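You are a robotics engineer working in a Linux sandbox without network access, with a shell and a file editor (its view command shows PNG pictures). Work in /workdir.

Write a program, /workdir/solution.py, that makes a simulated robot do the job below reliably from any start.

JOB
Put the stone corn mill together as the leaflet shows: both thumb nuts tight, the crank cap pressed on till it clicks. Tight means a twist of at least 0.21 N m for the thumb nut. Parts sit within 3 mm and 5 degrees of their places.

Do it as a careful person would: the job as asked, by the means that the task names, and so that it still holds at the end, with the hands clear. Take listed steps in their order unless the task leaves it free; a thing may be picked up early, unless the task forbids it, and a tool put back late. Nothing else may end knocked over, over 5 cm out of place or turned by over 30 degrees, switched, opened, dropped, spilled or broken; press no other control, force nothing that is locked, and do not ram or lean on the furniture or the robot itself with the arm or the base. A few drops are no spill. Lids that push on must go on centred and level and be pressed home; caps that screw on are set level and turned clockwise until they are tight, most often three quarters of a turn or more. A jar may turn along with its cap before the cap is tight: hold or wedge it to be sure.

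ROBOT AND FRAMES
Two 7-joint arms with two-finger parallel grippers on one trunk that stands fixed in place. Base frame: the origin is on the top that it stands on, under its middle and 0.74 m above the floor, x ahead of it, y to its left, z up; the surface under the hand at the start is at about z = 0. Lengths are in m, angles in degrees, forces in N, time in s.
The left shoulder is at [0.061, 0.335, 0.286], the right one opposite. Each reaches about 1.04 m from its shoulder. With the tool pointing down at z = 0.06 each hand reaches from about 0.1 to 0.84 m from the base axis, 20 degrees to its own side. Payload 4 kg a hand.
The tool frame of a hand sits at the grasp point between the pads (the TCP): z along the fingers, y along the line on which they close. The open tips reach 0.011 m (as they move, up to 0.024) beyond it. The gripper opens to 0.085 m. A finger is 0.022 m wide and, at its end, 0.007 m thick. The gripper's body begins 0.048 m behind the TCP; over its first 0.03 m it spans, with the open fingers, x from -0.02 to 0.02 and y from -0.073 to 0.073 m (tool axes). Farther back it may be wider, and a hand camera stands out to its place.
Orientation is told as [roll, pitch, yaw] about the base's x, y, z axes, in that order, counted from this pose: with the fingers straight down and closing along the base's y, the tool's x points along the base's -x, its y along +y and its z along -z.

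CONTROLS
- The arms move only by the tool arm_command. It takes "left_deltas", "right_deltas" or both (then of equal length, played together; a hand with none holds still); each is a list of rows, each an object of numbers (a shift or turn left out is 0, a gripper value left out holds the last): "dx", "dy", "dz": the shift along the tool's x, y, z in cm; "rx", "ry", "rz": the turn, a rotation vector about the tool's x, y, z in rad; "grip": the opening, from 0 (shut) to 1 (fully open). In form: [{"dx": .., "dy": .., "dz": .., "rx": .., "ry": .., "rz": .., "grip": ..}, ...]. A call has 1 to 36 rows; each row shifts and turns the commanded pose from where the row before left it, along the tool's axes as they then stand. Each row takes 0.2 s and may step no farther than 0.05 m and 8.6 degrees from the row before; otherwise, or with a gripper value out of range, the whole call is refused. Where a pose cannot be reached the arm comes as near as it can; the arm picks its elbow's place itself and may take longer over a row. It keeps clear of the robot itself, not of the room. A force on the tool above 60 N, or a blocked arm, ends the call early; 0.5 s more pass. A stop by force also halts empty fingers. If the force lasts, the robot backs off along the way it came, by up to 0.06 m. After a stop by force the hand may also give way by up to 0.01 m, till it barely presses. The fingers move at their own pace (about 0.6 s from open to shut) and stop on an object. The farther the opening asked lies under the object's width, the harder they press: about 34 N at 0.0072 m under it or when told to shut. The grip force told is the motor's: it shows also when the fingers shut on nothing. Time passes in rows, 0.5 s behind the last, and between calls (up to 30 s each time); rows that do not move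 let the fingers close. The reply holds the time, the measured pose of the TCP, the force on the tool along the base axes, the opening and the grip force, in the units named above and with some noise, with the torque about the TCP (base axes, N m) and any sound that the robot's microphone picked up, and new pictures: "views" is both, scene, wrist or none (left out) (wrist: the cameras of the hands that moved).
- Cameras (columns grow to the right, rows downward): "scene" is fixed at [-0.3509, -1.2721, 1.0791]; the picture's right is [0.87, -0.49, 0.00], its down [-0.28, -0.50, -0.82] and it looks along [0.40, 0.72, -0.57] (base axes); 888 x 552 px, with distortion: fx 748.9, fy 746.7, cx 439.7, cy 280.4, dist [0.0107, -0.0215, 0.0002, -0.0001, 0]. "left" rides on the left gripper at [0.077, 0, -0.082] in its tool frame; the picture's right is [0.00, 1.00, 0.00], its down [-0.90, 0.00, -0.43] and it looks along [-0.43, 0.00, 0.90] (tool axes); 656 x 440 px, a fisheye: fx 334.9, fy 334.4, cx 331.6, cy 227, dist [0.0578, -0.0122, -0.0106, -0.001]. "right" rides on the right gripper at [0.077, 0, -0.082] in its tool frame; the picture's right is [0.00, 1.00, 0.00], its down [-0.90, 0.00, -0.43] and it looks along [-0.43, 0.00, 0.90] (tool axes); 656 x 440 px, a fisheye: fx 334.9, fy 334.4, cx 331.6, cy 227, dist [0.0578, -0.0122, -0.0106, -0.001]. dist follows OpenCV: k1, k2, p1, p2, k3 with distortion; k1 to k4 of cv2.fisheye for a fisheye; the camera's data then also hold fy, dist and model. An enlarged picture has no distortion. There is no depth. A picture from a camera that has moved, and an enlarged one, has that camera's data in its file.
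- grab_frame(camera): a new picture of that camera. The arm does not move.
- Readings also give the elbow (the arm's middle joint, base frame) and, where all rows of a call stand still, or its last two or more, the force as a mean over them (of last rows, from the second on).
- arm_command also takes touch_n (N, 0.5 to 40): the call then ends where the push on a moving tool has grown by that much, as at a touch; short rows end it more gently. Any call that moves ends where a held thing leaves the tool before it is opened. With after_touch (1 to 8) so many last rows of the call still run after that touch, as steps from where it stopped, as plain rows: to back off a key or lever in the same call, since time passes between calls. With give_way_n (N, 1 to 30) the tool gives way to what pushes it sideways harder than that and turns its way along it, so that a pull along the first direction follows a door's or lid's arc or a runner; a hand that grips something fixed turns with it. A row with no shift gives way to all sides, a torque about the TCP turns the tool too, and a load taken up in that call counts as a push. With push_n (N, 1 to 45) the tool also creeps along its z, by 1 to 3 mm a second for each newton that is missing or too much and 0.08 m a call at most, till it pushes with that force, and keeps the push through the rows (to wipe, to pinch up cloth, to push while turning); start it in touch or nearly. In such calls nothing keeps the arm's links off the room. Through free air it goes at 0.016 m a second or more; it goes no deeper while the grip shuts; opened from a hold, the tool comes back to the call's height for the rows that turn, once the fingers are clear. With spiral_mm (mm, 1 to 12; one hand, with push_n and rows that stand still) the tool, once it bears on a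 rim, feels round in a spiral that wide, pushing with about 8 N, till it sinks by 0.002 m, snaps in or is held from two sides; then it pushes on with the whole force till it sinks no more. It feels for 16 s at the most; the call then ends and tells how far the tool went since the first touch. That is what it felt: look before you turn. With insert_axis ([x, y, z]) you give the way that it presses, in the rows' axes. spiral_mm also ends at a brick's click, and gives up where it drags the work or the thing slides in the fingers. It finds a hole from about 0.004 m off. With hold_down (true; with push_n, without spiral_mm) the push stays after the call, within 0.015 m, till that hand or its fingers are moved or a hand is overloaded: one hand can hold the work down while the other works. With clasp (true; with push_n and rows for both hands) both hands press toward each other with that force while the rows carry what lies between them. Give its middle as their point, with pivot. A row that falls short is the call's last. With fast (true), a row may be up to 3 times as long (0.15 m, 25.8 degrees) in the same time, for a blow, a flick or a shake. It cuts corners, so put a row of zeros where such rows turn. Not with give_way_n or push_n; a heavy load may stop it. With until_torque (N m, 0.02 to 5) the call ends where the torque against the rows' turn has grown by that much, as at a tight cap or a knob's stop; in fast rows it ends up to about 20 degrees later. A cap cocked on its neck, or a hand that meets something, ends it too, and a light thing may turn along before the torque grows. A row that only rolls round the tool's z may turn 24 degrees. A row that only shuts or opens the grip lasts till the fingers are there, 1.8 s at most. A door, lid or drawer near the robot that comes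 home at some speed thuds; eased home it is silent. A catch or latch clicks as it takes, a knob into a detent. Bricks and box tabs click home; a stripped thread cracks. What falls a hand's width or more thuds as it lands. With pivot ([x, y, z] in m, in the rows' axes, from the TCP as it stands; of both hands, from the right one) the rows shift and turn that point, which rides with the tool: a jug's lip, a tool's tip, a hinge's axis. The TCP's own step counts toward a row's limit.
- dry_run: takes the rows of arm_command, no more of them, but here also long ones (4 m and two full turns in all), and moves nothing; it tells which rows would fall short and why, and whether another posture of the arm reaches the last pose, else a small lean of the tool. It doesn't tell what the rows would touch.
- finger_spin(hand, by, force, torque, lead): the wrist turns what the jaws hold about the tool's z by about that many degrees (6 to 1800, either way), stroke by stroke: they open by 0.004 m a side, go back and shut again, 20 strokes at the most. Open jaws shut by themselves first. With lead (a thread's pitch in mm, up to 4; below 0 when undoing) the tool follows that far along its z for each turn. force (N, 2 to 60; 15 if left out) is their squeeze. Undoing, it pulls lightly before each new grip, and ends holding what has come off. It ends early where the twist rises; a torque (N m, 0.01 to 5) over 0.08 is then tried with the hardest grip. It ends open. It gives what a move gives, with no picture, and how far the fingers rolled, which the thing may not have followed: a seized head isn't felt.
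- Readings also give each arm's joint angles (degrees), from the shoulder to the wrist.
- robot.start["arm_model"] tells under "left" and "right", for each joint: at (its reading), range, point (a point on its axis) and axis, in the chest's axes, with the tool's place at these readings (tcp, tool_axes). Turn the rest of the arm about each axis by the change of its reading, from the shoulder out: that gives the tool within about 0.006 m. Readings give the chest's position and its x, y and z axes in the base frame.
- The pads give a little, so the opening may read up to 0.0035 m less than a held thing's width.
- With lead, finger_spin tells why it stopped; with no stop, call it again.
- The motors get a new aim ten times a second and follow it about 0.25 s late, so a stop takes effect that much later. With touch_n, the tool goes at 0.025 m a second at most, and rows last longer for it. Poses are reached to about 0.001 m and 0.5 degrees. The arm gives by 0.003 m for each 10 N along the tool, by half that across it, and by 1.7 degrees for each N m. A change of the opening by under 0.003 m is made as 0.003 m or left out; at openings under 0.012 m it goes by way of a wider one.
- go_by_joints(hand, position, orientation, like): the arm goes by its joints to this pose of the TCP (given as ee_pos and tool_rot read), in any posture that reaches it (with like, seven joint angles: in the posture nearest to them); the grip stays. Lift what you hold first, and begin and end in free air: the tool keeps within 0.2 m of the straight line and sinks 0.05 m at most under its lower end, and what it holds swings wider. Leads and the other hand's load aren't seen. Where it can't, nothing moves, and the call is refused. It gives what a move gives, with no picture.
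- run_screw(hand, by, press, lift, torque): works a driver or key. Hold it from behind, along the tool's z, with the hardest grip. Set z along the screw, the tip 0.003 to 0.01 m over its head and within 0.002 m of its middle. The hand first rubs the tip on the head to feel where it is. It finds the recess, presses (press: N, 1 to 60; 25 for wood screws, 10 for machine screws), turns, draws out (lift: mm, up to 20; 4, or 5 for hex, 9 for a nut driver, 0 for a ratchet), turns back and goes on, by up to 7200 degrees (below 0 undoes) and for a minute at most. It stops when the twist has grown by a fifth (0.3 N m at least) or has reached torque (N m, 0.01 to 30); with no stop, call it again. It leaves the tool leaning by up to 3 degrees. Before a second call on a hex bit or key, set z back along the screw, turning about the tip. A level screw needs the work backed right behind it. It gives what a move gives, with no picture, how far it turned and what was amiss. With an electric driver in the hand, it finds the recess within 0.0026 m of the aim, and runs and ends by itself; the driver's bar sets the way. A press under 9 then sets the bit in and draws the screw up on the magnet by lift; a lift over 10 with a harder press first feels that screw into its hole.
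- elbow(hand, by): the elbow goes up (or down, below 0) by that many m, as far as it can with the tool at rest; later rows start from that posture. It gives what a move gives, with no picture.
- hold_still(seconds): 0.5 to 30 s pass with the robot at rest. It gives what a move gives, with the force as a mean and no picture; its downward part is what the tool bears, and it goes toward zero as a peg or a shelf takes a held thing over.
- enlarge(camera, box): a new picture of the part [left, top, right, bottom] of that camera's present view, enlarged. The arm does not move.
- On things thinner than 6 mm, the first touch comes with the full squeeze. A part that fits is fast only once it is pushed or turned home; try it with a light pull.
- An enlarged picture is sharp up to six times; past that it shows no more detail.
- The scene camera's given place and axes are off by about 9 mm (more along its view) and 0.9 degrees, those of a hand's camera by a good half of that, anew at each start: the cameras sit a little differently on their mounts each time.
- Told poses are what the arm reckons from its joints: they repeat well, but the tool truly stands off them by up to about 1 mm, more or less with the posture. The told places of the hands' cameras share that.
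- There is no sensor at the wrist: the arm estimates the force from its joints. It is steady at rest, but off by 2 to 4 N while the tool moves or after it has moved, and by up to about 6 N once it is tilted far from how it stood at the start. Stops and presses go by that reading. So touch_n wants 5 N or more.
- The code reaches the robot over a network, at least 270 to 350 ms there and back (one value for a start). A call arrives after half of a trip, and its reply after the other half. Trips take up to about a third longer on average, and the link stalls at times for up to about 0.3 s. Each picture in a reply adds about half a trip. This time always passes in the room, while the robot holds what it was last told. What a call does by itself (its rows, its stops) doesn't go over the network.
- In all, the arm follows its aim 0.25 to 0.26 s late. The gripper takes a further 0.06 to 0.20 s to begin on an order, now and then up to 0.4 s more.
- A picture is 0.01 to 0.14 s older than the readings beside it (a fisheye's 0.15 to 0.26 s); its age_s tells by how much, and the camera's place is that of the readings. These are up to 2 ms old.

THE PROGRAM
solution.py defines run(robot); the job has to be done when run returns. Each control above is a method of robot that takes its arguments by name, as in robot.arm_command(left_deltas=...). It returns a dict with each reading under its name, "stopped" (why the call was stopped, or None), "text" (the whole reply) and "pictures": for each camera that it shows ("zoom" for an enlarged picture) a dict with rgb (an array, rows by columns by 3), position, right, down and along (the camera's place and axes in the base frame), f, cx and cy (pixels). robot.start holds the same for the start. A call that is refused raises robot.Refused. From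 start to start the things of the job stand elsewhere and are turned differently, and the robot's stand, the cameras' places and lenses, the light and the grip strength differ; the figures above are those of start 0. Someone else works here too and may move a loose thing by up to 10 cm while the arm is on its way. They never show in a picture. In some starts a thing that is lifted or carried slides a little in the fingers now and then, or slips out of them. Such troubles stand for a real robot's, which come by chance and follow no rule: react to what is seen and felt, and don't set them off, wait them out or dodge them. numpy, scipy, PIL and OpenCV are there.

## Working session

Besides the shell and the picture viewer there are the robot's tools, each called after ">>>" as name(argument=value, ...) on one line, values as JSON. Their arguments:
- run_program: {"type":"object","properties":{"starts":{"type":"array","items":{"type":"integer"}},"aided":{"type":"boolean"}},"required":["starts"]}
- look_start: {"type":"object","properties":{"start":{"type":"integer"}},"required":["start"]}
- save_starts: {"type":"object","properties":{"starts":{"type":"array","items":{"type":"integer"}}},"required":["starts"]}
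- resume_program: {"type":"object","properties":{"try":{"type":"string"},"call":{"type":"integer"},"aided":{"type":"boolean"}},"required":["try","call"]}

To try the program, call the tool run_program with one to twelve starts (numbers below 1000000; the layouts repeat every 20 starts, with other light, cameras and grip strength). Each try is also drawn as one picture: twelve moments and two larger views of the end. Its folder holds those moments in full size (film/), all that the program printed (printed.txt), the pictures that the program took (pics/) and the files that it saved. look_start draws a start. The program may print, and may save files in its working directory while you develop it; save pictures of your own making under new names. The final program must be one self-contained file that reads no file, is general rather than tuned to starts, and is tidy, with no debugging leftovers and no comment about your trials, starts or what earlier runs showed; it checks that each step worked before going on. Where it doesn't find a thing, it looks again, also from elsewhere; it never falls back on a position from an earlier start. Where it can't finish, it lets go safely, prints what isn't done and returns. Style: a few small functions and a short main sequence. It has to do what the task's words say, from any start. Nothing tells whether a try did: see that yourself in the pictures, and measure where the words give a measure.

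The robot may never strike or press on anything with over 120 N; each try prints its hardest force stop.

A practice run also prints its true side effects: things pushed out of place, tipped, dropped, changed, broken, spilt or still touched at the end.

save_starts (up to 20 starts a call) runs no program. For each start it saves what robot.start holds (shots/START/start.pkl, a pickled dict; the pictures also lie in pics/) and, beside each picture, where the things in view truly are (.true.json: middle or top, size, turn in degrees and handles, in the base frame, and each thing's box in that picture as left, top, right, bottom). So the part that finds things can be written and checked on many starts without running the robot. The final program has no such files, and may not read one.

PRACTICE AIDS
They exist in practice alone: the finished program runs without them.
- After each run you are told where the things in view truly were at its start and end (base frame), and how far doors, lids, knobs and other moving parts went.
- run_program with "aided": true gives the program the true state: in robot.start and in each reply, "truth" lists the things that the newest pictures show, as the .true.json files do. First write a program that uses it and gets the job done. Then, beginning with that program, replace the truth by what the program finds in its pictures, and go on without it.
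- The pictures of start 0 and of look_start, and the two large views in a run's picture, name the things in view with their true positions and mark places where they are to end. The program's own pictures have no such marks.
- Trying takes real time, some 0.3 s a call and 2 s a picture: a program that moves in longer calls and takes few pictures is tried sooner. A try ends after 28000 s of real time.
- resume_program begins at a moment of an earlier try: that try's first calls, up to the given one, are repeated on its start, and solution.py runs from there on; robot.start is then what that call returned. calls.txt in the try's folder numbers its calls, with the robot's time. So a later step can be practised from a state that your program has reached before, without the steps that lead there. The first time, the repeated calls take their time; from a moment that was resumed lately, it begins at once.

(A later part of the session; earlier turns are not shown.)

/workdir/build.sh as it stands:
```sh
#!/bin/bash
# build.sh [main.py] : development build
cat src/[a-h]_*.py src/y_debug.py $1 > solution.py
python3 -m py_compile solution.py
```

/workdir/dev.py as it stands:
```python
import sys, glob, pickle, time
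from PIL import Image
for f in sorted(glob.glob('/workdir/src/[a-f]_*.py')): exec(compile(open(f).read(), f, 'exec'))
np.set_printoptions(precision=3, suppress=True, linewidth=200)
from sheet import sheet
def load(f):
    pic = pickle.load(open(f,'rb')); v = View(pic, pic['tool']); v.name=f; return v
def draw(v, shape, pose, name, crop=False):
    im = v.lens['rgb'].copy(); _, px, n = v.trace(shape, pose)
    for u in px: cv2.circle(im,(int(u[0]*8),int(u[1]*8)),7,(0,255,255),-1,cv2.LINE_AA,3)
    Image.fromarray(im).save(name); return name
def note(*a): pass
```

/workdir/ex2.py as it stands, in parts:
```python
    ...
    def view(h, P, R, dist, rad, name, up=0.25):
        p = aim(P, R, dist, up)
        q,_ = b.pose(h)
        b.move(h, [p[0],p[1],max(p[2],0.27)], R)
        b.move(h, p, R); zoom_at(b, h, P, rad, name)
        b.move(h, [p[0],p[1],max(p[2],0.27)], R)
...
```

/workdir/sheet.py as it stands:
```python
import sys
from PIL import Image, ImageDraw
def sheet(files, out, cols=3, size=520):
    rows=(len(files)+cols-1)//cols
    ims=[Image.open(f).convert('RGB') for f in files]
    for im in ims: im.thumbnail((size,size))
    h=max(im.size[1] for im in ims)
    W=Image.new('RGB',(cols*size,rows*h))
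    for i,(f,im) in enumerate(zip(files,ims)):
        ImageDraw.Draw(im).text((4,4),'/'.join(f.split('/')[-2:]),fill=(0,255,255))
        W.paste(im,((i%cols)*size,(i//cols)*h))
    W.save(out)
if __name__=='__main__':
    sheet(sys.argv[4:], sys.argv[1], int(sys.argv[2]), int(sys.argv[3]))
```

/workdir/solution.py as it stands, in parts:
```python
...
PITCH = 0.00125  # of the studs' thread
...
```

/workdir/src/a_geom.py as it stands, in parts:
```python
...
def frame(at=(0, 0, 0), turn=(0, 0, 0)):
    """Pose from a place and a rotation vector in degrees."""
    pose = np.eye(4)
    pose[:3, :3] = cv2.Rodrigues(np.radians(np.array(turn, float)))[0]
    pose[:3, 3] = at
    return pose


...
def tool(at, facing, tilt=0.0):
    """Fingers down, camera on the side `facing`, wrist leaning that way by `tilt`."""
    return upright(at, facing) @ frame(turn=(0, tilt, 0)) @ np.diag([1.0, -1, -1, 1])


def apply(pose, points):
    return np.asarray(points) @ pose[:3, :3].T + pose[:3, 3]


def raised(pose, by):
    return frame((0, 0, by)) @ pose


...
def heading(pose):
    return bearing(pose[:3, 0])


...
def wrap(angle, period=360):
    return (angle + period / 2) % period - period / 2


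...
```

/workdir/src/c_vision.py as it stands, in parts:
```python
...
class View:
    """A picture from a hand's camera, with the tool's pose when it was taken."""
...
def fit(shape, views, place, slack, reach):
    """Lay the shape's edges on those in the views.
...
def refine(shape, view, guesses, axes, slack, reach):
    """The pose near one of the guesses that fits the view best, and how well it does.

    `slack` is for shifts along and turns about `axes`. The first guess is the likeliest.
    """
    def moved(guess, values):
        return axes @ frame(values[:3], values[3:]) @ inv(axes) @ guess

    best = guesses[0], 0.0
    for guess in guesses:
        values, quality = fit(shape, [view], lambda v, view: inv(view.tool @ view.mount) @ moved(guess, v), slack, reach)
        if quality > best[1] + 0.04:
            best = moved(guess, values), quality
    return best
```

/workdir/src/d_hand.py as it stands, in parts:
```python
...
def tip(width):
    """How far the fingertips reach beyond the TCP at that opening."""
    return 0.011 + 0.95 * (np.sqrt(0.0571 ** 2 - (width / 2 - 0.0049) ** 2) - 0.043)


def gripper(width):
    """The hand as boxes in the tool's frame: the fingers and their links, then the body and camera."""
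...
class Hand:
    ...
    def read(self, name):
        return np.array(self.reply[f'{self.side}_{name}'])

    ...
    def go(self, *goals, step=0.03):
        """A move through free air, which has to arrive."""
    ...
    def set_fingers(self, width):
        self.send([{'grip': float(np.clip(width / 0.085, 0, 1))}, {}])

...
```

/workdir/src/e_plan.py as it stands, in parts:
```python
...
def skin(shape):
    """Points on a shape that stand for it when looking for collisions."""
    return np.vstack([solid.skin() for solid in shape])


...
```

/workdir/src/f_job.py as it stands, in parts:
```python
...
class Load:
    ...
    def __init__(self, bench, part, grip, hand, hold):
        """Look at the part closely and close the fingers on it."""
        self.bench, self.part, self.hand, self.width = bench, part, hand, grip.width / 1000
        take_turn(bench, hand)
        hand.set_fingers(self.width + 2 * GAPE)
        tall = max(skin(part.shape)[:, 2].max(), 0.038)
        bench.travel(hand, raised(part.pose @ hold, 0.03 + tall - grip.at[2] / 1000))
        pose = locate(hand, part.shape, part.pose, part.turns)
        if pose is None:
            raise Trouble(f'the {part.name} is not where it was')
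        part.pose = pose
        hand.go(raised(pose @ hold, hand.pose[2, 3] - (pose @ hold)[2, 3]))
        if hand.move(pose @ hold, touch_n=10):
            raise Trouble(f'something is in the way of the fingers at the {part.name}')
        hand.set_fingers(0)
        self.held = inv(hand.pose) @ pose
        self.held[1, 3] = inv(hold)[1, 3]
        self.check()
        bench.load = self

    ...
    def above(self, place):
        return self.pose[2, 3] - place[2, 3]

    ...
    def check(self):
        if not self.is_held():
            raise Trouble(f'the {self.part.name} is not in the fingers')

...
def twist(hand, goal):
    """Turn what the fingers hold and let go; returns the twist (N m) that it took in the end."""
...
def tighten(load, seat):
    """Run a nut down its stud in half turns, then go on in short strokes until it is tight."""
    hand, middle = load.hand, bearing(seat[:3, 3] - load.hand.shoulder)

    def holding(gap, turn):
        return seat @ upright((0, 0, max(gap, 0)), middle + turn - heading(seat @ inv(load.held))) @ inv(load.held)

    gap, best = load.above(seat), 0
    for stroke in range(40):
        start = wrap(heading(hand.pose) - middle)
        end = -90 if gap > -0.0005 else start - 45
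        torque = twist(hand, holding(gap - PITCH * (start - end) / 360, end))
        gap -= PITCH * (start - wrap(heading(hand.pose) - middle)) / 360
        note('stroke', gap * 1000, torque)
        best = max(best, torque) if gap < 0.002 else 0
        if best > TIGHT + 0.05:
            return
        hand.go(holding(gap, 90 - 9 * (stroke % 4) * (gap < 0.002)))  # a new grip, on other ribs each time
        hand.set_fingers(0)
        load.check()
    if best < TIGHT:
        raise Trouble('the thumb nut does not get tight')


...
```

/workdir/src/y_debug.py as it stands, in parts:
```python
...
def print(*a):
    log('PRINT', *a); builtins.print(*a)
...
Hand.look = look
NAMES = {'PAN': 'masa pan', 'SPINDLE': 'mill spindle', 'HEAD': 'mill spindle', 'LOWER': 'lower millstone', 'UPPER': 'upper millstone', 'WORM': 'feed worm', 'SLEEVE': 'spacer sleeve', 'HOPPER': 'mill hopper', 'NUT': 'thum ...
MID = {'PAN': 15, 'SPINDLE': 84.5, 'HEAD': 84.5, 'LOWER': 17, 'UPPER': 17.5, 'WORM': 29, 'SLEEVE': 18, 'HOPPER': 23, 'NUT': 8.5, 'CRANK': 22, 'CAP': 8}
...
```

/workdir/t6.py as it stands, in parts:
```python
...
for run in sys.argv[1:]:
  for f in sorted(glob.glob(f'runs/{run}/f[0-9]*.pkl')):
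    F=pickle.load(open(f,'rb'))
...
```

```bash
cd /workdir && python3 - <<'EOF'
p='src/f_job.py'; s=open(p).read()
a=s.index('    gap, best = load.above(seat), 0'); b=s.index('        hand.set_fingers(0)\n        load.check()\n    if best')
s=s[:a]+'''    gap, down, best = load.above(seat), False, 0
    for stroke in range(45):
        start = wrap(heading(hand.pose) - middle)
        end = start - 45 if down else -90
        torque = twist(hand, holding(gap - PITCH * (start - end) / 360, end))
        gap -= PITCH * (start - wrap(heading(hand.pose) - middle)) / 360
        note('stroke', gap * 1000, torque)
        best = max(best, torque * down)
        if best > TIGHT + 0.05:
            return
        down = down or gap < -0.0005 or (gap < 0.002 and torque > TIGHT)
        hand.go(holding(gap, 90 - 9 * (stroke % 4) * down))  # the grip falls on other ribs each time
'''+s[b:]
open(p,'w').write(s)
EOF
cat > t8.py <<'EOF'
from dev import *
import glob, pickle, sys
np.set_printoptions(precision=1, suppress=True, linewidth=200)
NAMES = {'PAN': 'masa pan', 'SPINDLE': 'mill spindle', 'HEAD': 'mill spindle', 'LOWER': 'lower millstone', 'UPPER': 'upper millstone', 'WORM': 'feed worm', 'SLEEVE': 'spacer sleeve', 'HOPPER': 'mill hopper', 'NUT': 'thumb nut', 'CRANK': 'mill crank', 'CAP': 'crank cap'}
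MID = {'PAN': 15, 'SPINDLE': 84.5, 'HEAD': 84.5, 'LOWER': 17, 'UPPER': 17.5, 'WORM': 29, 'SLEEVE': 18, 'HOPPER': 23, 'NUT': 8.5, 'CRANK': 22, 'CAP': 8}
def loadview(p):
    d=pickle.load(open(p,'rb')); return View(d,d['tool'],d['mount'],gripper(d['width'])[:7]), d
for run in sys.argv[1:]:
  for f in sorted(glob.glob(f'runs/{run}/f[0-9]*.pkl')):
    F=pickle.load(open(f,'rb'))
    if list(F['slack'])[:2]!=[0.002,0.0005]: continue
    v,d=loadview(f.replace('/f','/v')); name=F['shape'][0]; shape=globals()[name]
    pose = v.tool@v.mount@F['start']; pads = v.tool@frame((0,0,tip(d['width'])-0.005))
    spare = apply(pose, skin(shape))[:, 2].max() - pads[2, 3]
    guesses = [raised(pose, -slide) for slide in np.arange(0, max(spare, 0.001), 0.007)]
    t=time.time(); res=[refine(shape,v,[g],pads,[0.002, 0.0005, 0.003, 1, 4, 3],0.005) for g in guesses]
    found,q=refine(shape,v,guesses,pads,[0.002, 0.0005, 0.003, 1, 4, 3],0.005)
    mid = apply(found, (0.041 * (name == 'CRANK'), 0, MID[name] / 1000))
    ts=[t for t in d['truth'] if t['name']==NAMES[name]]
    err=min((t['centre']-mid for t in ts),key=norm)*1000 if ts else None
    print(run[-2:],f[-7:-4],f"{name:8s}",err,f"{q:.2f}",' '.join(f"{q:.2f}/{(p-pose)[2,3]*1000:.0f}" for p,q in res))
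EOF
python3 t8.py 015_start41 015_start65 015_start77 2>&1 | cut -c1-170
```

```text
41 063 PAN      [-0.1 -0.8  0.1] 0.68 0.68/1 0.47/-2 0.32/-12
41 078 SPINDLE  [-0.9 -0.4  0.2] 0.75 0.48/-1 0.48/-6 0.62/-15 0.75/-23 0.78/-25 0.62/-34 0.56/-41 0.46/-46
41 081 SPINDLE  [-1.2 -1.1  1.3] 0.65 0.52/1 0.49/-5 0.56/-12 0.65/-23 0.66/-24 0.58/-33 0.51/-42 0.54/-49
41 083 SPINDLE  [1.7 1.5 1.4] 0.78 0.51/0 0.54/-8 0.57/-14 0.73/-24 0.78/-25 0.59/-33 0.56/-39 0.48/-46
41 086 SPINDLE  [1.8 1.2 1.8] 0.72 0.55/1 0.55/-5 0.52/-11 0.61/-25 0.72/-25 0.50/-32 0.49/-43 0.47/-45
41 090 SPINDLE  [ 0.7  0.6 -0.3] 0.83 0.48/-2 0.46/-7 0.59/-16 0.83/-24 0.81/-25 0.58/-34 0.49/-41 0.49/-46
41 093 SPINDLE  [0.2 0.1 0.7] 0.74 0.52/2 0.49/-6 0.51/-11 0.74/-22 0.70/-23 0.58/-32 0.56/-40 0.59/-49
41 097 SPINDLE  [ 0.2 -0.2  0.4] 0.83 0.52/-3 0.53/-9 0.63/-14 0.83/-23 0.82/-23 0.59/-32 0.50/-40 0.60/-50
41 100 SPINDLE  [1.5 1.  0.6] 0.79 0.49/1 0.45/-5 0.52/-13 0.79/-19 0.52/-24 0.56/-35 0.57/-42
41 104 SPINDLE  [ 1.5  1.3 -0.2] 0.84 0.44/-1 0.49/-6 0.64/-16 0.84/-19 0.57/-28 0.50/-34 0.53/-40 0.56/-46
41 108 SPINDLE  [0.5 0.4 0.9] 0.84 0.51/-0 0.59/-6 0.73/-15 0.84/-19 0.67/-27 0.60/-34 0.46/-38
41 145 SPINDLE  [ 0.   1.3 -0.1] 0.82 0.82/0 0.69/-4 0.58/-11 0.48/-18 0.72/-29 0.71/-35 0.69/-41 0.69/-47
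41 192 LOWER    [-0.7  0.2 -0.2] 0.76 0.76/1
41 211 UPPER    [ 0.7 -0.4 -0.1] 0.89 0.89/0
41 226 WORM     [0.6 0.9 0. ] 0.94 0.94/-0 0.60/-2 0.46/-10
41 242 SLEEVE   [-0.3 -0.7 -0.7] 0.59 0.59/0 0.32/-4 0.16/-10
41 257 SLEEVE   [2.  0.9 2. ] 0.56 0.56/0 0.25/-4
41 260 SLEEVE   [2.1 1.6 1.6] 0.57 0.57/-0 0.30/-4
41 262 SLEEVE   [2.3 0.7 1.1] 0.60 0.60/-0 0.24/-4
41 265 SLEEVE   [2.8 1.4 2.2] 0.59 0.59/0 0.31/-5
41 279 HOPPER   [ 1.6  0.7 -0.9] 0.67 0.67/-0
41 324 NUT      [ 0.1 -0.1  0.2] 0.72 0.72/0
41 405 NUT      [-0.7 -0.6  0.7] 0.73 0.73/-0
41 473 CRANK    [-0.7 -0.2  1. ] 0.69 0.69/0 0.68/-3 0.47/-12 0.43/-21 0.33/-26 0.32/-33
41 477 CRANK    [-1.  -0.6  0.4] 0.74 0.74/0 0.70/-4 0.53/-13 0.44/-17 0.31/-25 0.36/-32
41 479 CRANK    [-1.  -0.5  0.4] 0.79 0.79/0 0.69/-4 0.51/-13 0.45/-17 0.40/-25 0.38/-32
41 482 CRANK    [-0.5 -0.6  1.4] 0.80 0.80/-0 0.65/-4 0.54/-13 0.47/-17 0.31/-25 0.40/-32
41 486 CRANK    [-2.1 -0.3 -0.1] 0.58 0.58/-1 0.60/-4 0.46/-15 0.54/-21 0.38/-27 0.32/-34
41 489 CRANK    [-1.9 -0.6  1.1] 0.61 0.61/-1 0.65/-4 0.51/-13 0.50/-22 0.40/-27 0.41/-34
41 493 CRANK    [-5.7 -0.   3.2] 0.69 0.64/-1 0.69/-4 0.48/-15 0.33/-22 0.38/-29
41 496 CRANK    [-6.5  0.   3.3] 0.74 0.65/-0 0.74/-4 0.50/-14 0.33/-23 0.37/-30 0.31/-36
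41 500 CRANK    [-3.2  0.2  2. ] 0.71 0.71/-0 0.66/-4 0.59/-14 0.37/-22 0.37/-30
41 504 CRANK    [-0.7 -1.1  2.8] 0.66 0.66/-0 0.64/-8 0.56/-15 0.43/-22 0.31/-30
65 064 PAN      [0.8 0.1 0.2] 0.65 0.65/0 0.46/-3 0.35/-13
65 078 SPINDLE  [ 0.8 -0.2 -0.1] 0.82 0.82/-1 0.69/-6 0.71/-12 0.60/-18 0.68/-29 0.74/-35 0.67/-42 0.63/-48
65 092 LOWER    [0.  0.  0.5] 0.76 0.76/-0
65 108 UPPER    [-0.1  0.7 -0.6] 0.86 0.86/0
65 124 WORM     [0.7 0.6 0.9] 0.92 0.92/-1 0.64/-3 0.37/-11
65 138 SLEEVE   [-1.5  1.   1.2] 0.69 0.69/-1 0.37/-2
65 153 SLEEVE   [ 0.8 -1.7  1.9] 0.55 0.48/-0 0.55/-2 0.23/-10
65 156 SLEEVE   [ 1.3 -1.3  1.1] 0.55 0.55/-1 0.57/-3 0.30/-10
65 158 SLEEVE   [ 0.9 -1.6  1.5] 0.55 0.55/-0 0.54/-2 0.28/-10
65 161 SLEEVE   [ 0.2 -1.6  1.5] 0.53 0.53/-0 0.53/-2 0.32/-10
65 176 HOPPER   [ 1.5  0.1 -1.2] 0.61 0.61/-2
65 242 NUT      [0.6 0.5 0.1] 0.70 0.70/0
77 063 PAN      [-0.  -0.5 -0.6] 0.69 0.69/1 0.46/-3 0.32/-13
77 079 SPINDLE  [ 0.7 -0.1  0.3] 0.79 0.79/-0 0.62/-4 0.63/-11 0.54/-18 0.68/-30 0.77/-34 0.74/-41 0.68/-47
77 094 LOWER    [ 0.9  0.5 -0.1] 0.75 0.75/0
77 112 UPPER    [ 0.1 -0.   0. ] 0.91 0.91/-0
77 127 WORM     [-0.1  0.5  0.5] 0.91 0.91/-0 0.67/-2 0.47/-15
77 143 SLEEVE   [ 0.6 -0.1  0.1] 0.54 0.54/-0 0.42/-3 0.13/-10
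```

```bash
cd /workdir && python3 - <<'EOF'
p='src/c_vision.py'; s=open(p).read()
a=s.index('    best = guesses[0], 0.0')
s=s[:a]+'''    fits = [fit(shape, [view], lambda v, view: inv(view.tool @ view.mount) @ moved(guess, v), slack, reach)
            for guess in guesses]
    best = np.argmax([quality + 0.07 * (k == 0) for k, (_, quality) in enumerate(fits)])
    return moved(guesses[best], fits[best][0]), fits[best][1]
'''
open(p,'w').write(s)
EOF
cat t2.py; (python3 t2.py 0 1 2 3 4 5 6 7 8 9 > /tmp/t2a.txt 2>&1 &  python3 t2.py 10 11 12 13 14 15 16 17 18 19 > /tmp/t2b.txt 2>&1; wait); cat /tmp/t2a.txt /tmp/t2b.txt | cut -c1-220
```

```text
exec(open('/workdir/dev.py').read())
import json
NAMES={'pan':'masa pan','spindle':'mill spindle','lower stone':'lower millstone','upper stone':'upper millstone','worm':'feed worm','sleeve':'spacer sleeve','hopper':'mill hopper','thumb nut':'thumb nut','crank':'mill crank','cap':'crank cap'}
class R: pass
out=[]
class Load:
    def __init__(s,b,p,grip,h,hold):
        s.b,s.p,s.hand,s.hold=b,p,h,hold; A=p.pose@hold
        s.room=lambda A: b.clearance(apply(A,skin(gripper(grip.width/1000+2*GAPE))),b.obstacles(but=p))*1000
        out.append(f' {p.name[-3:]}:{h.side[0]}{180-lean(hold):.0f}'+(f'[room{s.room(A):.0f}]' if s.room(A)<4 else '')+(f'[str{h.strain(A):.2f}]' if h.strain(A)>0.85 else ''))
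    def put_down(s,place): out.append(f'>STAGE{((place-s.p.pose)[:2,3]*1000).round()}'); s.p.pose=place
for n in map(int,sys.argv[1:]):
    r=R(); r.start=pickle.load(open(f'shots/{n}/start.pkl','rb'))
    things={}
    for f in glob.glob(f'shots/{n}/pics/*.true.json'):
        for t in json.load(open(f))['things']: things[(t['name'],*t['centre'])]=t
    things=list(things.values())
    b=Bench(r); foot=[t for t in things if t['name']=='mill foot'][0]; b.mill=upright((*foot['centre'][:2],BOARD))
    for h in b.hands: h.mill=b.mill
    out.clear(); t0=time.time()
    for p in b.parts:
        c=[t for t in things if t['name']==NAMES[p.name]]
        if not c: out.append(' missing '+p.name); continue
        t=c[0]; things.remove(t)
        p.pose=upright((*t['centre'][:2],BOARD),t['yaw'])
        if p.name=='crank': p.pose=p.pose@frame((-0.041,0,0))
    for p in b.parts:
        try:
            l,seat=fetch(b,p); B=seat@l.hold
            if l.room(B)<3 or l.hand.strain(B)>0.85: out.append(f'(seat {l.room(B):.0f} {l.hand.strain(B):.2f})')
        except (Trouble,RecursionError) as e: out.append(f' !!{e}'); seat=seats(p,b.mill)[0]
        p.pose,p.home=seat,True
    print(n,''.join(out),f'{time.time()-t0:.0f}s')
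0  pan:l0 dle:l0 one:l35 one:l35 orm:r0 eve:r0 eve:r30 per:r0 nut:r0[str0.99] nut:r20>STAGE[111. -62.] nut:r0 ank:r0[str0.92] cap:l0 12s
1  pan:l0 dle:r0 one:l35 one:r35 orm:r0 eve:r10 eve:r40 per:r0 nut:l0 nut:r0[str0.94] ank:r20>STAGE[100. -24.] ank:r0 cap:r0 14s
2  pan:l0 dle:l0 one:l35 one:l35 orm:r0 eve:r20 eve:r0 per:r0 nut:l0 nut:l0 ank:r30>STAGE[ 75. -39.] ank:r0 cap:l0 13s
3  pan:l0 dle:l0 one:l35 one:l35 orm:l0 eve:r0 eve:l0 per:r0 nut:r30>STAGE[147.  67.] nut:r0 nut:r20>STAGE[70.  5.] nut:r0[str0.85] ank:l0 cap:l20>STAGE[-25. -28.] cap:l0 12s
4  pan:l0 dle:l0 one:l35 one:l35 orm:l0 eve:l0 eve:l0 per:r0 nut:r0 nut:r10[str0.88]>STAGE[75. -5.] nut:r0 ank:r10>STAGE[60.  5.] ank:r0 cap:r0[str0.93] 15s
5  pan:l0 dle:l0 one:l35 one:l35 orm:r0 eve:r20 eve:l0 per:r0 nut:r0[str1.00] nut:r20>STAGE[116. -71.] nut:r0 ank:r0[str0.92] cap:r0 9s
6  pan:l0 dle:l0 one:l35 one:l35 orm:r0 eve:r20 eve:r10 per:r0 nut:r0[str0.91] nut:r20>STAGE[ 85. -22.] nut:r0[str0.86] ank:r0[str0.88] cap:r30>STAGE[123. -62.] cap:r0[str0.86] 11s
7  pan:l0 dle:l0 one:l35 one:l35 orm:r0 eve:r0 eve:r0 per:r0 nut:l0 nut:r30>STAGE[129. -44.] nut:r0[str0.86] ank:r0(seat 9 0.89) cap:r20>STAGE[ 82. -40.] cap:r0[str0.86] 12s
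8  pan:l0 dle:r0 one:l35 one:l35 orm:r0 eve:l0 eve:r20 per:r0 nut:r0[str0.99] nut:r30[str0.88]>STAGE[184.  64.] nut:r0[str0.85] ank:r0[str0.92] cap:l0 10s
9  pan:l0 dle:l0 one:l35 one:l35 orm:l0 eve:l0 eve:r20 per:r0 nut:l0 nut:r20>STAGE[ 50. -25.] nut:r0[str0.86] ank:r10>STAGE[100. -28.] ank:r0 cap:r0 14s
10  pan:l0 dle:l0 one:l35 one:l35 orm:l0 eve:l0 eve:r30 per:r0 nut:l0 nut:l0 ank:l0 cap:r0 12s
11  pan:l0 dle:l0 one:l35 one:l35 orm:l0 eve:r20 eve:l0 per:r0 nut:l0 nut:r10>STAGE[62.  2.] nut:r0 ank:l0 cap:l0 9s
12  pan:l0 dle:l0 one:l35 one:l35 orm:l0 eve:r20 eve:r10 per:r0 nut:l0 nut:r40>STAGE[183. -55.] nut:r0 ank:r0[str0.98] cap:r0 10s
13  pan:l0 dle:l0 one:l35 one:l35 orm:l0 eve:r0[str0.92] eve:l0 per:r0 nut:l0 nut:l0 ank:r30>STAGE[213.  10.] ank:r0[str0.85] cap:l0 13s
14  pan:l0 dle:l0 one:l35 one:l35 orm:l0 eve:r10[str0.89] eve:r0 per:r0 nut:r0[str0.86] nut:r10[str0.97]>STAGE[ 78. -50.] nut:r0 ank:r0[str0.92] cap:l0 9s
15  pan:l0 dle:l0 one:l35 one:l35 orm:r0 eve:l0 eve:r10 per:r0 nut:l0 nut:r30[str0.89]>STAGE[164. -13.] nut:r0[str0.85] ank:r20>STAGE[48.  3.] ank:r0 cap:l0 16s
16  pan:l0 dle:l0 one:l35 one:l30 orm:l0 eve:r30[str0.89] eve:r20 per:r0 nut:l0[room4] nut:r30>STAGE[121. -30.] nut:r0[str0.85] ank:l0 cap:l0 9s
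17  pan:l0 dle:r0 one:l35 one:r35 orm:r0 eve:r0[str0.87] eve:r20 per:r0 nut:l0 nut:r20>STAGE[ 81. -12.] nut:r0 ank:r0[str0.95] cap:r20>STAGE[ 78. -20.] cap:r0[str0.86] 11s
18  pan:l0 dle:l0 one:l35 one:l35 orm:l0 eve:r0[str0.89] eve:l0 per:r0 nut:l0 nut:r30[str0.89]>STAGE[167.   7.] nut:r0[str0.85] ank:l0 cap:l0[room4] 10s
19  pan:l0 dle:l0 one:l35 one:l35 orm:l0 eve:l0 eve:l0 per:r0 nut:l0 nut:l0 ank:r0 cap:r0 9s
```

```bash
cd /workdir && ./build.sh
```

```text
(no output)
```

>>> run_program(starts=[41,65,77,79,34,35,36,38], aided=true)

```text
start 41: the program ran to its end; ended at 1010 s after 375 calls; force stops 0; side effects: none; picture: runs/019_start41/film.png
truly, at the start (base frame, m): masa pan middle [0.42, 0.276, 0.027], turned -126.0 degrees; mill spindle middle [0.432, 0.075, 0.097], turned -90.0 degrees; lower millstone middle [0.227, 0.225, 0.029], turned -90.0 degrees; upper millstone middle [0.227, 0.09, 0.03], turned -90.0 degrees; feed worm middle [0.475, -0.173, 0.041], turned 57.0 degrees; spacer sleeve middle [0.323, -0.343, 0.03], turned -155.0 degrees; spacer sleeve middle [0.173, -0.242, 0.03], turned -36.0 degrees; mill hopper middle [0.412, -0.352, 0.035], turned -90.0 degrees; mill crank middle [0.282, -0.347, 0.034], turned -90.0 degrees; thumb nut middle [0.214, -0.254, 0.021], turned -92.0 degrees; thumb nut middle [0.324, -0.409, 0.021], turned -74.0 degrees; crank cap middle [0.208, 0.007, 0.02], turned -153.0 degrees; mill leaflet middle [0.613, -0.081, 0.133], turned -90.0 degrees; mill foot middle [0.322, -0.09, 0.078], turned -90.0 degrees; white parts board middle [0.322, -0.09, 0.024], turned -90.0 degrees; red salsa jar middle [0.202, -0.585, 0.036], turned -100.0 degrees
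truly, at the end (base frame, m): masa pan middle [0.321, -0.09, 0.045], turned -170.0 degrees; mill spindle middle [0.322, -0.09, 0.115], turned -91.0 degrees; lower millstone middle [0.323, -0.09, 0.083], turned -45.0 degrees; upper millstone middle [0.322, -0.089, 0.104], turned 45.0 degrees; feed worm middle [0.323, -0.089, 0.129], turned 87.0 degrees; spacer sleeve middle [0.322, -0.186, 0.104], turned -111.0 degrees; spacer sleeve middle [0.322, 0.006, 0.104], turned -51.0 degrees; mill hopper middle [0.321, -0.091, 0.145], turned 90.0 degrees; mill crank middle [0.28, -0.089, 0.193], turned 179.0 degrees; thumb nut middle [0.322, 0.006, 0.136], turned -156.0 degrees; thumb nut middle [0.322, -0.186, 0.136], turned -24.0 degrees; crank cap middle [0.322, -0.09, 0.197], turned 176.0 degrees; red salsa jar middle [0.202, -0.585, 0.036], turned -100.0 degrees; green salsa jar middle [0.222, -0.675, 0.036], turned -98.0 degrees; masa flour box middle [0.242, -0.78, 0.038], turned -7.0 degrees
the mill is assembled

start 65: the program ran to its end; ended at 1515 s after 616 calls; force stops 0; side effects: none; picture: runs/019_start65/film.png
truly, at the start (base frame, m): masa pan middle [0.509, 0.295, 0.027], turned 109.0 degrees; mill spindle middle [0.482, 0.125, 0.097], turned -90.0 degrees; lower millstone middle [0.269, 0.309, 0.029], turned 14.0 degrees; upper millstone middle [0.277, 0.14, 0.03], turned -90.0 degrees; feed worm middle [0.51, -0.022, 0.041], turned 129.0 degrees; spacer sleeve middle [0.251, -0.407, 0.03], turned 176.0 degrees; spacer sleeve middle [0.232, -0.236, 0.03], turned -15.0 degrees; mill hopper middle [0.485, -0.366, 0.035], turned -151.0 degrees; mill crank middle [0.332, -0.297, 0.034], turned -90.0 degrees; thumb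 nut middle [0.276, -0.329, 0.021], turned -138.0 degrees; thumb nut middle [0.31, -0.391, 0.021], turned -16.0 degrees; crank cap middle [0.257, 0.03, 0.02], turned -41.0 degrees; mill foot middle [0.372, -0.04, 0.078], turned -90.0 degrees; mill leaflet middle [0.662, -0.04, 0.133], turned -90.0 degrees; white parts board middle [0.372, -0.04, 0.024], turned -90.0 degrees; red salsa jar middle [0.252, -0.535, 0.036], turned -100.0 degrees
truly, at the end (base frame, m): masa pan middle [0.372, -0.04, 0.045], turned 31.0 degrees; mill spindle middle [0.372, -0.04, 0.115], turned -89.0 degrees; lower millstone middle [0.373, -0.04, 0.083], turned 38.0 degrees; upper millstone middle [0.372, -0.041, 0.104], turned -75.0 degrees; feed worm middle [0.373, -0.039, 0.129], turned 129.0 degrees; spacer sleeve middle [0.372, 0.057, 0.104], turned 148.0 degrees; spacer sleeve middle [0.372, -0.136, 0.104], turned -15.0 degrees; mill hopper middle [0.372, -0.04, 0.145], turned -90.0 degrees; mill crank middle [0.33, -0.041, 0.193], turned -179.0 degrees; thumb nut middle [0.372, -0.136, 0.136], turned -141.0 degrees; thumb nut middle [0.372, 0.056, 0.136], turned -6.0 degrees; crank cap middle [0.372, -0.039, 0.197], turned -85.0 degrees; red salsa jar middle [0.252, -0.535, 0.036], turned -100.0 degrees; green salsa jar middle [0.272, -0.625, 0.036], turned -98.0 degrees; masa flour box middle [0.292, -0.73, 0.038], turned -7.0 degrees
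the part slipped out of the fingers
the mill is assembled

start 77: the program ran to its end; ended at 1044 s after 393 calls; force stops 0; side effects: none; picture: runs/019_start77/film.png
truly, at the start (base frame, m): masa pan middle [0.469, 0.212, 0.027], turned 127.0 degrees; mill spindle middle [0.482, 0.025, 0.097], turned -90.0 degrees; lower millstone middle [0.268, 0.204, 0.029], turned 6.0 degrees; upper millstone middle [0.247, 0.045, 0.03], turned 171.0 degrees; feed worm middle [0.383, 0.055, 0.041], turned 4.0 degrees; spacer sleeve middle [0.299, -0.501, 0.03], turned 70.0 degrees; spacer sleeve middle [0.232, -0.19, 0.03], turned 137.0 degrees; mill hopper middle [0.444, -0.448, 0.035], turned 85.0 degrees; mill crank middle [0.332, -0.397, 0.034], turned -90.0 degrees; thumb nut middle [0.266, -0.097, 0.021], turned 122.0 degrees; thumb nut middle [0.231, -0.488, 0.021], turned -123.0 degrees; crank cap middle [0.254, -0.44, 0.02], turned -133.0 degrees; mill leaflet middle [0.667, -0.2, 0.133], turned -87.0 degrees; mill foot middle [0.372, -0.14, 0.078], turned -90.0 degrees; white parts board middle [0.372, -0.14, 0.024], turned -90.0 degrees
truly, at the end (base frame, m): masa pan middle [0.373, -0.141, 0.045], turned 81.0 degrees; mill spindle middle [0.373, -0.14, 0.115], turned -90.0 degrees; lower millstone middle [0.373, -0.14, 0.083], turned 21.0 degrees; upper millstone middle [0.372, -0.139, 0.104], turned 156.0 degrees; feed worm middle [0.373, -0.14, 0.129], turned 4.0 degrees; spacer sleeve middle [0.373, -0.236, 0.104], turned 116.0 degrees; spacer sleeve middle [0.372, -0.044, 0.104], turned 166.0 degrees; mill hopper middle [0.373, -0.139, 0.145], turned -90.0 degrees; mill crank middle [0.33, -0.139, 0.193], turned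 180.0 degrees; thumb nut middle [0.372, -0.044, 0.136], turned -159.0 degrees; thumb nut middle [0.373, -0.236, 0.136], turned -75.0 degrees; crank cap middle [0.373, -0.14, 0.197], turned -14.0 degrees; red salsa jar middle [0.252, -0.635, 0.036], turned -100.0 degrees; green salsa jar middle [0.272, -0.725, 0.036], turned -98.0 degrees; masa flour box middle [0.292, -0.83, 0.038], turned -7.0 degrees
the mill is assembled

start 79: the program ran to its end; ended at 1035 s after 380 calls; force stops 0; side effects: none; picture: runs/019_start79/film.png
truly, at the start (base frame, m): masa pan middle [0.436, 0.467, 0.027], turned -90.0 degrees; mill spindle middle [0.482, 0.275, 0.097], turned -90.0 degrees; lower millstone middle [0.258, 0.454, 0.029], turned 51.0 degrees; upper millstone middle [0.277, 0.29, 0.03], turned -90.0 degrees; feed worm middle [0.535, 0.25, 0.041], turned 66.0 degrees; spacer sleeve middle [0.31, -0.259, 0.03], turned 86.0 degrees; spacer sleeve middle [0.27, 0.079, 0.03], turned -180.0 degrees; mill hopper middle [0.462, -0.152, 0.035], turned -90.0 degrees; mill crank middle [0.33, -0.146, 0.034], turned -161.0 degrees; thumb nut middle [0.313, -0.048, 0.021], turned -21.0 degrees; thumb nut middle [0.24, -0.001, 0.021], turned 56.0 degrees; crank cap middle [0.231, 0.116, 0.02], turned 11.0 degrees; mill foot middle [0.372, 0.11, 0.078], turned -90.0 degrees; white parts board middle [0.372, 0.11, 0.024], turned -90.0 degrees; mill leaflet middle [0.669, 0.127, 0.133], turned -88.0 degrees
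truly, at the end (base frame, m): masa pan middle [0.372, 0.11, 0.045], turned -121.0 degrees; mill spindle middle [0.372, 0.11, 0.115], turned -89.0 degrees; lower millstone middle [0.373, 0.11, 0.083], turned 156.0 degrees; upper millstone middle [0.373, 0.11, 0.104], turned -60.0 degrees; feed worm middle [0.373, 0.11, 0.129], turned 51.0 degrees; spacer sleeve middle [0.372, 0.014, 0.104], turned 127.0 degrees; spacer sleeve middle [0.373, 0.206, 0.104], turned -176.0 degrees; mill hopper middle [0.372, 0.11, 0.145], turned -90.0 degrees; mill crank middle [0.33, 0.11, 0.193], turned -179.0 degrees; thumb nut middle [0.372, 0.014, 0.136], turned 1.0 degrees; thumb nut middle [0.372, 0.206, 0.136], turned 33.0 degrees; crank cap middle [0.373, 0.111, 0.197], turned -63.0 degrees; green salsa jar middle [0.272, -0.475, 0.036], turned -98.0 degrees; red salsa jar middle [0.252, -0.385, 0.036], turned -100.0 degrees; masa flour box middle [0.292, -0.58, 0.038], turned -7.0 degrees; mill foot middle [0.372, 0.11, 0.078], turned -90.0 degrees
something is in the way of the fingers at the pan
the mill is assembled

start 34: the program ran to its end; ended at 1010 s after 375 calls; force stops 0; side effects: none; picture: runs/019_start34/film.png
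truly, at the start (base frame, m): masa pan middle [0.484, 0.283, 0.027], turned -92.0 degrees; mill spindle middle [0.482, 0.125, 0.097], turned -90.0 degrees; lower millstone middle [0.236, 0.317, 0.029], turned 126.0 degrees; upper millstone middle [0.277, 0.14, 0.03], turned -90.0 degrees; feed worm middle [0.451, 0.124, 0.041], turned -5.0 degrees; spacer sleeve middle [0.293, -0.308, 0.03], turned 155.0 degrees; spacer sleeve middle [0.223, 0.026, 0.03], turned -118.0 degrees; mill hopper middle [0.462, -0.302, 0.035], turned -90.0 degrees; mill crank middle [0.332, -0.297, 0.034], turned -90.0 degrees; thumb nut middle [0.334, -0.19, 0.021], turned -157.0 degrees; thumb nut middle [0.35, -0.408, 0.021], turned -44.0 degrees; crank cap middle [0.287, -0.233, 0.02], turned 167.0 degrees; mill foot middle [0.372, -0.04, 0.078], turned -90.0 degrees; white parts board middle [0.372, -0.04, 0.024], turned -90.0 degrees; mill leaflet middle [0.673, -0.054, 0.133], turned -90.0 degrees
truly, at the end (base frame, m): masa pan middle [0.372, -0.04, 0.045], turned -122.0 degrees; mill spindle middle [0.371, -0.04, 0.115], turned -90.0 degrees; lower millstone middle [0.372, -0.04, 0.083], turned 157.0 degrees; upper millstone middle [0.372, -0.041, 0.104], turned -75.0 degrees; feed worm middle [0.372, -0.04, 0.129], turned -58.0 degrees; spacer sleeve middle [0.372, -0.136, 0.104], turned -146.0 degrees; spacer sleeve middle [0.372, 0.056, 0.104], turned -105.0 degrees; mill hopper middle [0.372, -0.04, 0.145], turned -90.0 degrees; mill crank middle [0.328, -0.04, 0.193], turned 180.0 degrees; thumb nut middle [0.372, -0.136, 0.136], turned -48.0 degrees; thumb nut middle [0.372, 0.056, 0.136], turned 34.0 degrees; crank cap middle [0.37, -0.04, 0.197], turned -162.0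 degrees; red salsa jar middle [0.252, -0.535, 0.036], turned -100.0 degrees; green salsa jar middle [0.272, -0.625, 0.036], turned -98.0 degrees; masa flour box middle [0.292, -0.73, 0.038], turned -7.0 degrees
the mill is assembled

start 35: the program ran to its end; ended at 1062 s after 389 calls; force stops 0; side effects: none; picture: runs/019_start35/film.png
truly, at the start (base frame, m): masa pan middle [0.387, 0.373, 0.027], turned -111.0 degrees; mill spindle middle [0.432, 0.175, 0.097], turned -90.0 degrees; lower millstone middle [0.227, 0.325, 0.029], turned -90.0 degrees; upper millstone middle [0.186, 0.204, 0.03], turned 4.0 degrees; feed worm middle [0.426, 0.047, 0.041], turned -81.0 degrees; spacer sleeve middle [0.208, -0.113, 0.03], turned 23.0 degrees; spacer sleeve middle [0.304, -0.223, 0.03], turned 5.0 degrees; mill hopper middle [0.412, -0.252, 0.035], turned -90.0 degrees; mill crank middle [0.284, -0.321, 0.034], turned -137.0 degrees; thumb nut middle [0.198, -0.337, 0.021], turned -74.0 degrees; thumb nut middle [0.213, -0.068, 0.021], turned 167.0 degrees; crank cap middle [0.264, -0.184, 0.02], turned 129.0 degrees; mill leaflet middle [0.62, -0.022, 0.133], turned -87.0 degrees; mill foot middle [0.322, 0.01, 0.078], turned -90.0 degrees; white parts board middle [0.322, 0.01, 0.024], turned -90.0 degrees
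truly, at the end (base frame, m): masa pan middle [0.323, 0.01, 0.045], turned -171.0 degrees; mill spindle middle [0.322, 0.01, 0.115], turned -89.0 degrees; lower millstone middle [0.323, 0.01, 0.083], turned -55.0 degrees; upper millstone middle [0.323, 0.01, 0.104], turned 154.0 degrees; feed worm middle [0.323, 0.01, 0.129], turned -52.0 degrees; spacer sleeve middle [0.323, 0.106, 0.104], turned 67.0 degrees; spacer sleeve middle [0.322, -0.085, 0.104], turned 19.0 degrees; mill hopper middle [0.321, 0.01, 0.145], turned -90.0 degrees; mill crank middle [0.28, 0.009, 0.193], turned -179.0 degrees; thumb nut middle [0.322, -0.086, 0.136], turned 41.0 degrees; thumb nut middle [0.322, 0.106, 0.136], turned -124.0 degrees; crank cap middle [0.322, 0.01, 0.197], turned 159.0 degrees; red salsa jar middle [0.202, -0.485, 0.036], turned -100.0 degrees; green salsa jar middle [0.222, -0.575, 0.036], turned -98.0 degrees; masa flour box middle [0.242, -0.68, 0.038], turned -7.0 degrees
the mill is assembled

start 36: the program ran to its end; ended at 1037 s after 390 calls; force stops 0; side effects: none; picture: runs/019_start36/film.png
truly, at the start (base frame, m): masa pan middle [0.435, 0.366, 0.027], turned 89.0 degrees; mill spindle middle [0.432, 0.175, 0.097], turned -90.0 degrees; lower millstone middle [0.201, 0.354, 0.029], turned 166.0 degrees; upper millstone middle [0.175, 0.165, 0.03], turned 82.0 degrees; feed worm middle [0.429, -0.022, 0.041], turned 123.0 degrees; spacer sleeve middle [0.195, -0.342, 0.03], turned 128.0 degrees; spacer sleeve middle [0.288, -0.356, 0.03], turned 98.0 degrees; mill hopper middle [0.412, -0.252, 0.035], turned -90.0 degrees; mill crank middle [0.261, -0.199, 0.034], turned 113.0 degrees; thumb nut middle [0.207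, -0.01, 0.021], turned -170.0 degrees; thumb nut middle [0.241, -0.32, 0.021], turned -98.0 degrees; crank cap middle [0.185, -0.079, 0.02], turned 136.0 degrees; mill foot middle [0.322, 0.01, 0.078], turned -90.0 degrees; white parts board middle [0.322, 0.01, 0.024], turned -90.0 degrees; mill leaflet middle [0.62, 0.041, 0.133], turned -88.0 degrees
truly, at the end (base frame, m): masa pan middle [0.322, 0.01, 0.045], turned 29.0 degrees; mill spindle middle [0.322, 0.01, 0.115], turned -85.0 degrees; lower millstone middle [0.323, 0.01, 0.083], turned -141.0 degrees; upper millstone middle [0.323, 0.01, 0.104], turned -128.0 degrees; feed worm middle [0.323, 0.01, 0.129], turned 113.0 degrees; spacer sleeve middle [0.322, 0.106, 0.104], turned -52.0 degrees; spacer sleeve middle [0.322, -0.086, 0.104], turned 83.0 degrees; mill hopper middle [0.322, 0.01, 0.145], turned -91.0 degrees; mill crank middle [0.28, 0.006, 0.193], turned -175.0 degrees; thumb nut middle [0.322, 0.106, 0.136], turned -118.0 degrees; thumb nut middle [0.322, -0.086, 0.136], turned 32.0 degrees; crank cap middle [0.323, 0.01, 0.197], turned 165.0 degrees; red salsa jar middle [0.202, -0.485, 0.036], turned -100.0 degrees; green salsa jar middle [0.222, -0.575, 0.036], turned -98.0 degrees; masa flour box middle [0.242, -0.68, 0.038], turned -7.0 degrees; mill leaflet middle [0.62, 0.041, 0.133], turned -88.0 degrees
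the mill is assembled

start 38: the program ran to its end; ended at 1056 s after 389 calls; force stops 0; side effects: none; picture: runs/019_start38/film.png
truly, at the start (base frame, m): masa pan middle [0.392, 0.305, 0.027], turned -90.0 degrees; mill spindle middle [0.432, 0.175, 0.097], turned -90.0 degrees; lower millstone middle [0.227, 0.325, 0.029], turned -90.0 degrees; upper millstone middle [0.227, 0.19, 0.03], turned -90.0 degrees; feed worm middle [0.472, 0.018, 0.041], turned -95.0 degrees; spacer sleeve middle [0.322, -0.212, 0.03], turned 164.0 degrees; spacer sleeve middle [0.271, -0.148, 0.03], turned 90.0 degrees; mill hopper middle [0.417, -0.301, 0.035], turned -179.0 degrees; mill crank middle [0.239, -0.307, 0.034], turned -90.0 degrees; thumb nut middle [0.241, -0.201, 0.021], turned -12.0 degrees; thumb nut middle [0.195, -0.337, 0.021], turned 127.0 degrees; crank cap middle [0.193, -0.004, 0.02], turned 17.0 degrees; mill leaflet middle [0.614, 0.003, 0.133], turned -90.0 degrees; mill foot middle [0.322, 0.01, 0.078], turned -90.0 degrees; white parts board middle [0.322, 0.01, 0.024], turned -90.0 degrees
truly, at the end (base frame, m): masa pan middle [0.322, 0.009, 0.045], turned -134.0 degrees; mill spindle middle [0.323, 0.01, 0.115], turned -91.0 degrees; lower millstone middle [0.323, 0.01, 0.083], turned -54.0 degrees; upper millstone middle [0.323, 0.008, 0.104], turned 75.0 degrees; feed worm middle [0.323, 0.01, 0.129], turned -113.0 degrees; spacer sleeve middle [0.323, -0.086, 0.104], turned 164.0 degrees; spacer sleeve middle [0.323, 0.106, 0.104], turned 156.0 degrees; mill hopper middle [0.323, 0.01, 0.145], turned -90.0 degrees; mill crank middle [0.28, 0.011, 0.193], turned 179.0 degrees; thumb nut middle [0.322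, 0.106, 0.136], turned -44.0 degrees; thumb nut middle [0.322, -0.086, 0.136], turned -110.0 degrees; crank cap middle [0.323, 0.01, 0.197], turned 93.0 degrees; red salsa jar middle [0.202, -0.485, 0.036], turned -100.0 degrees; green salsa jar middle [0.222, -0.575, 0.036], turned -98.0 degrees; masa flour box middle [0.242, -0.68, 0.038], turned -7.0 degrees
the mill is assembled
```

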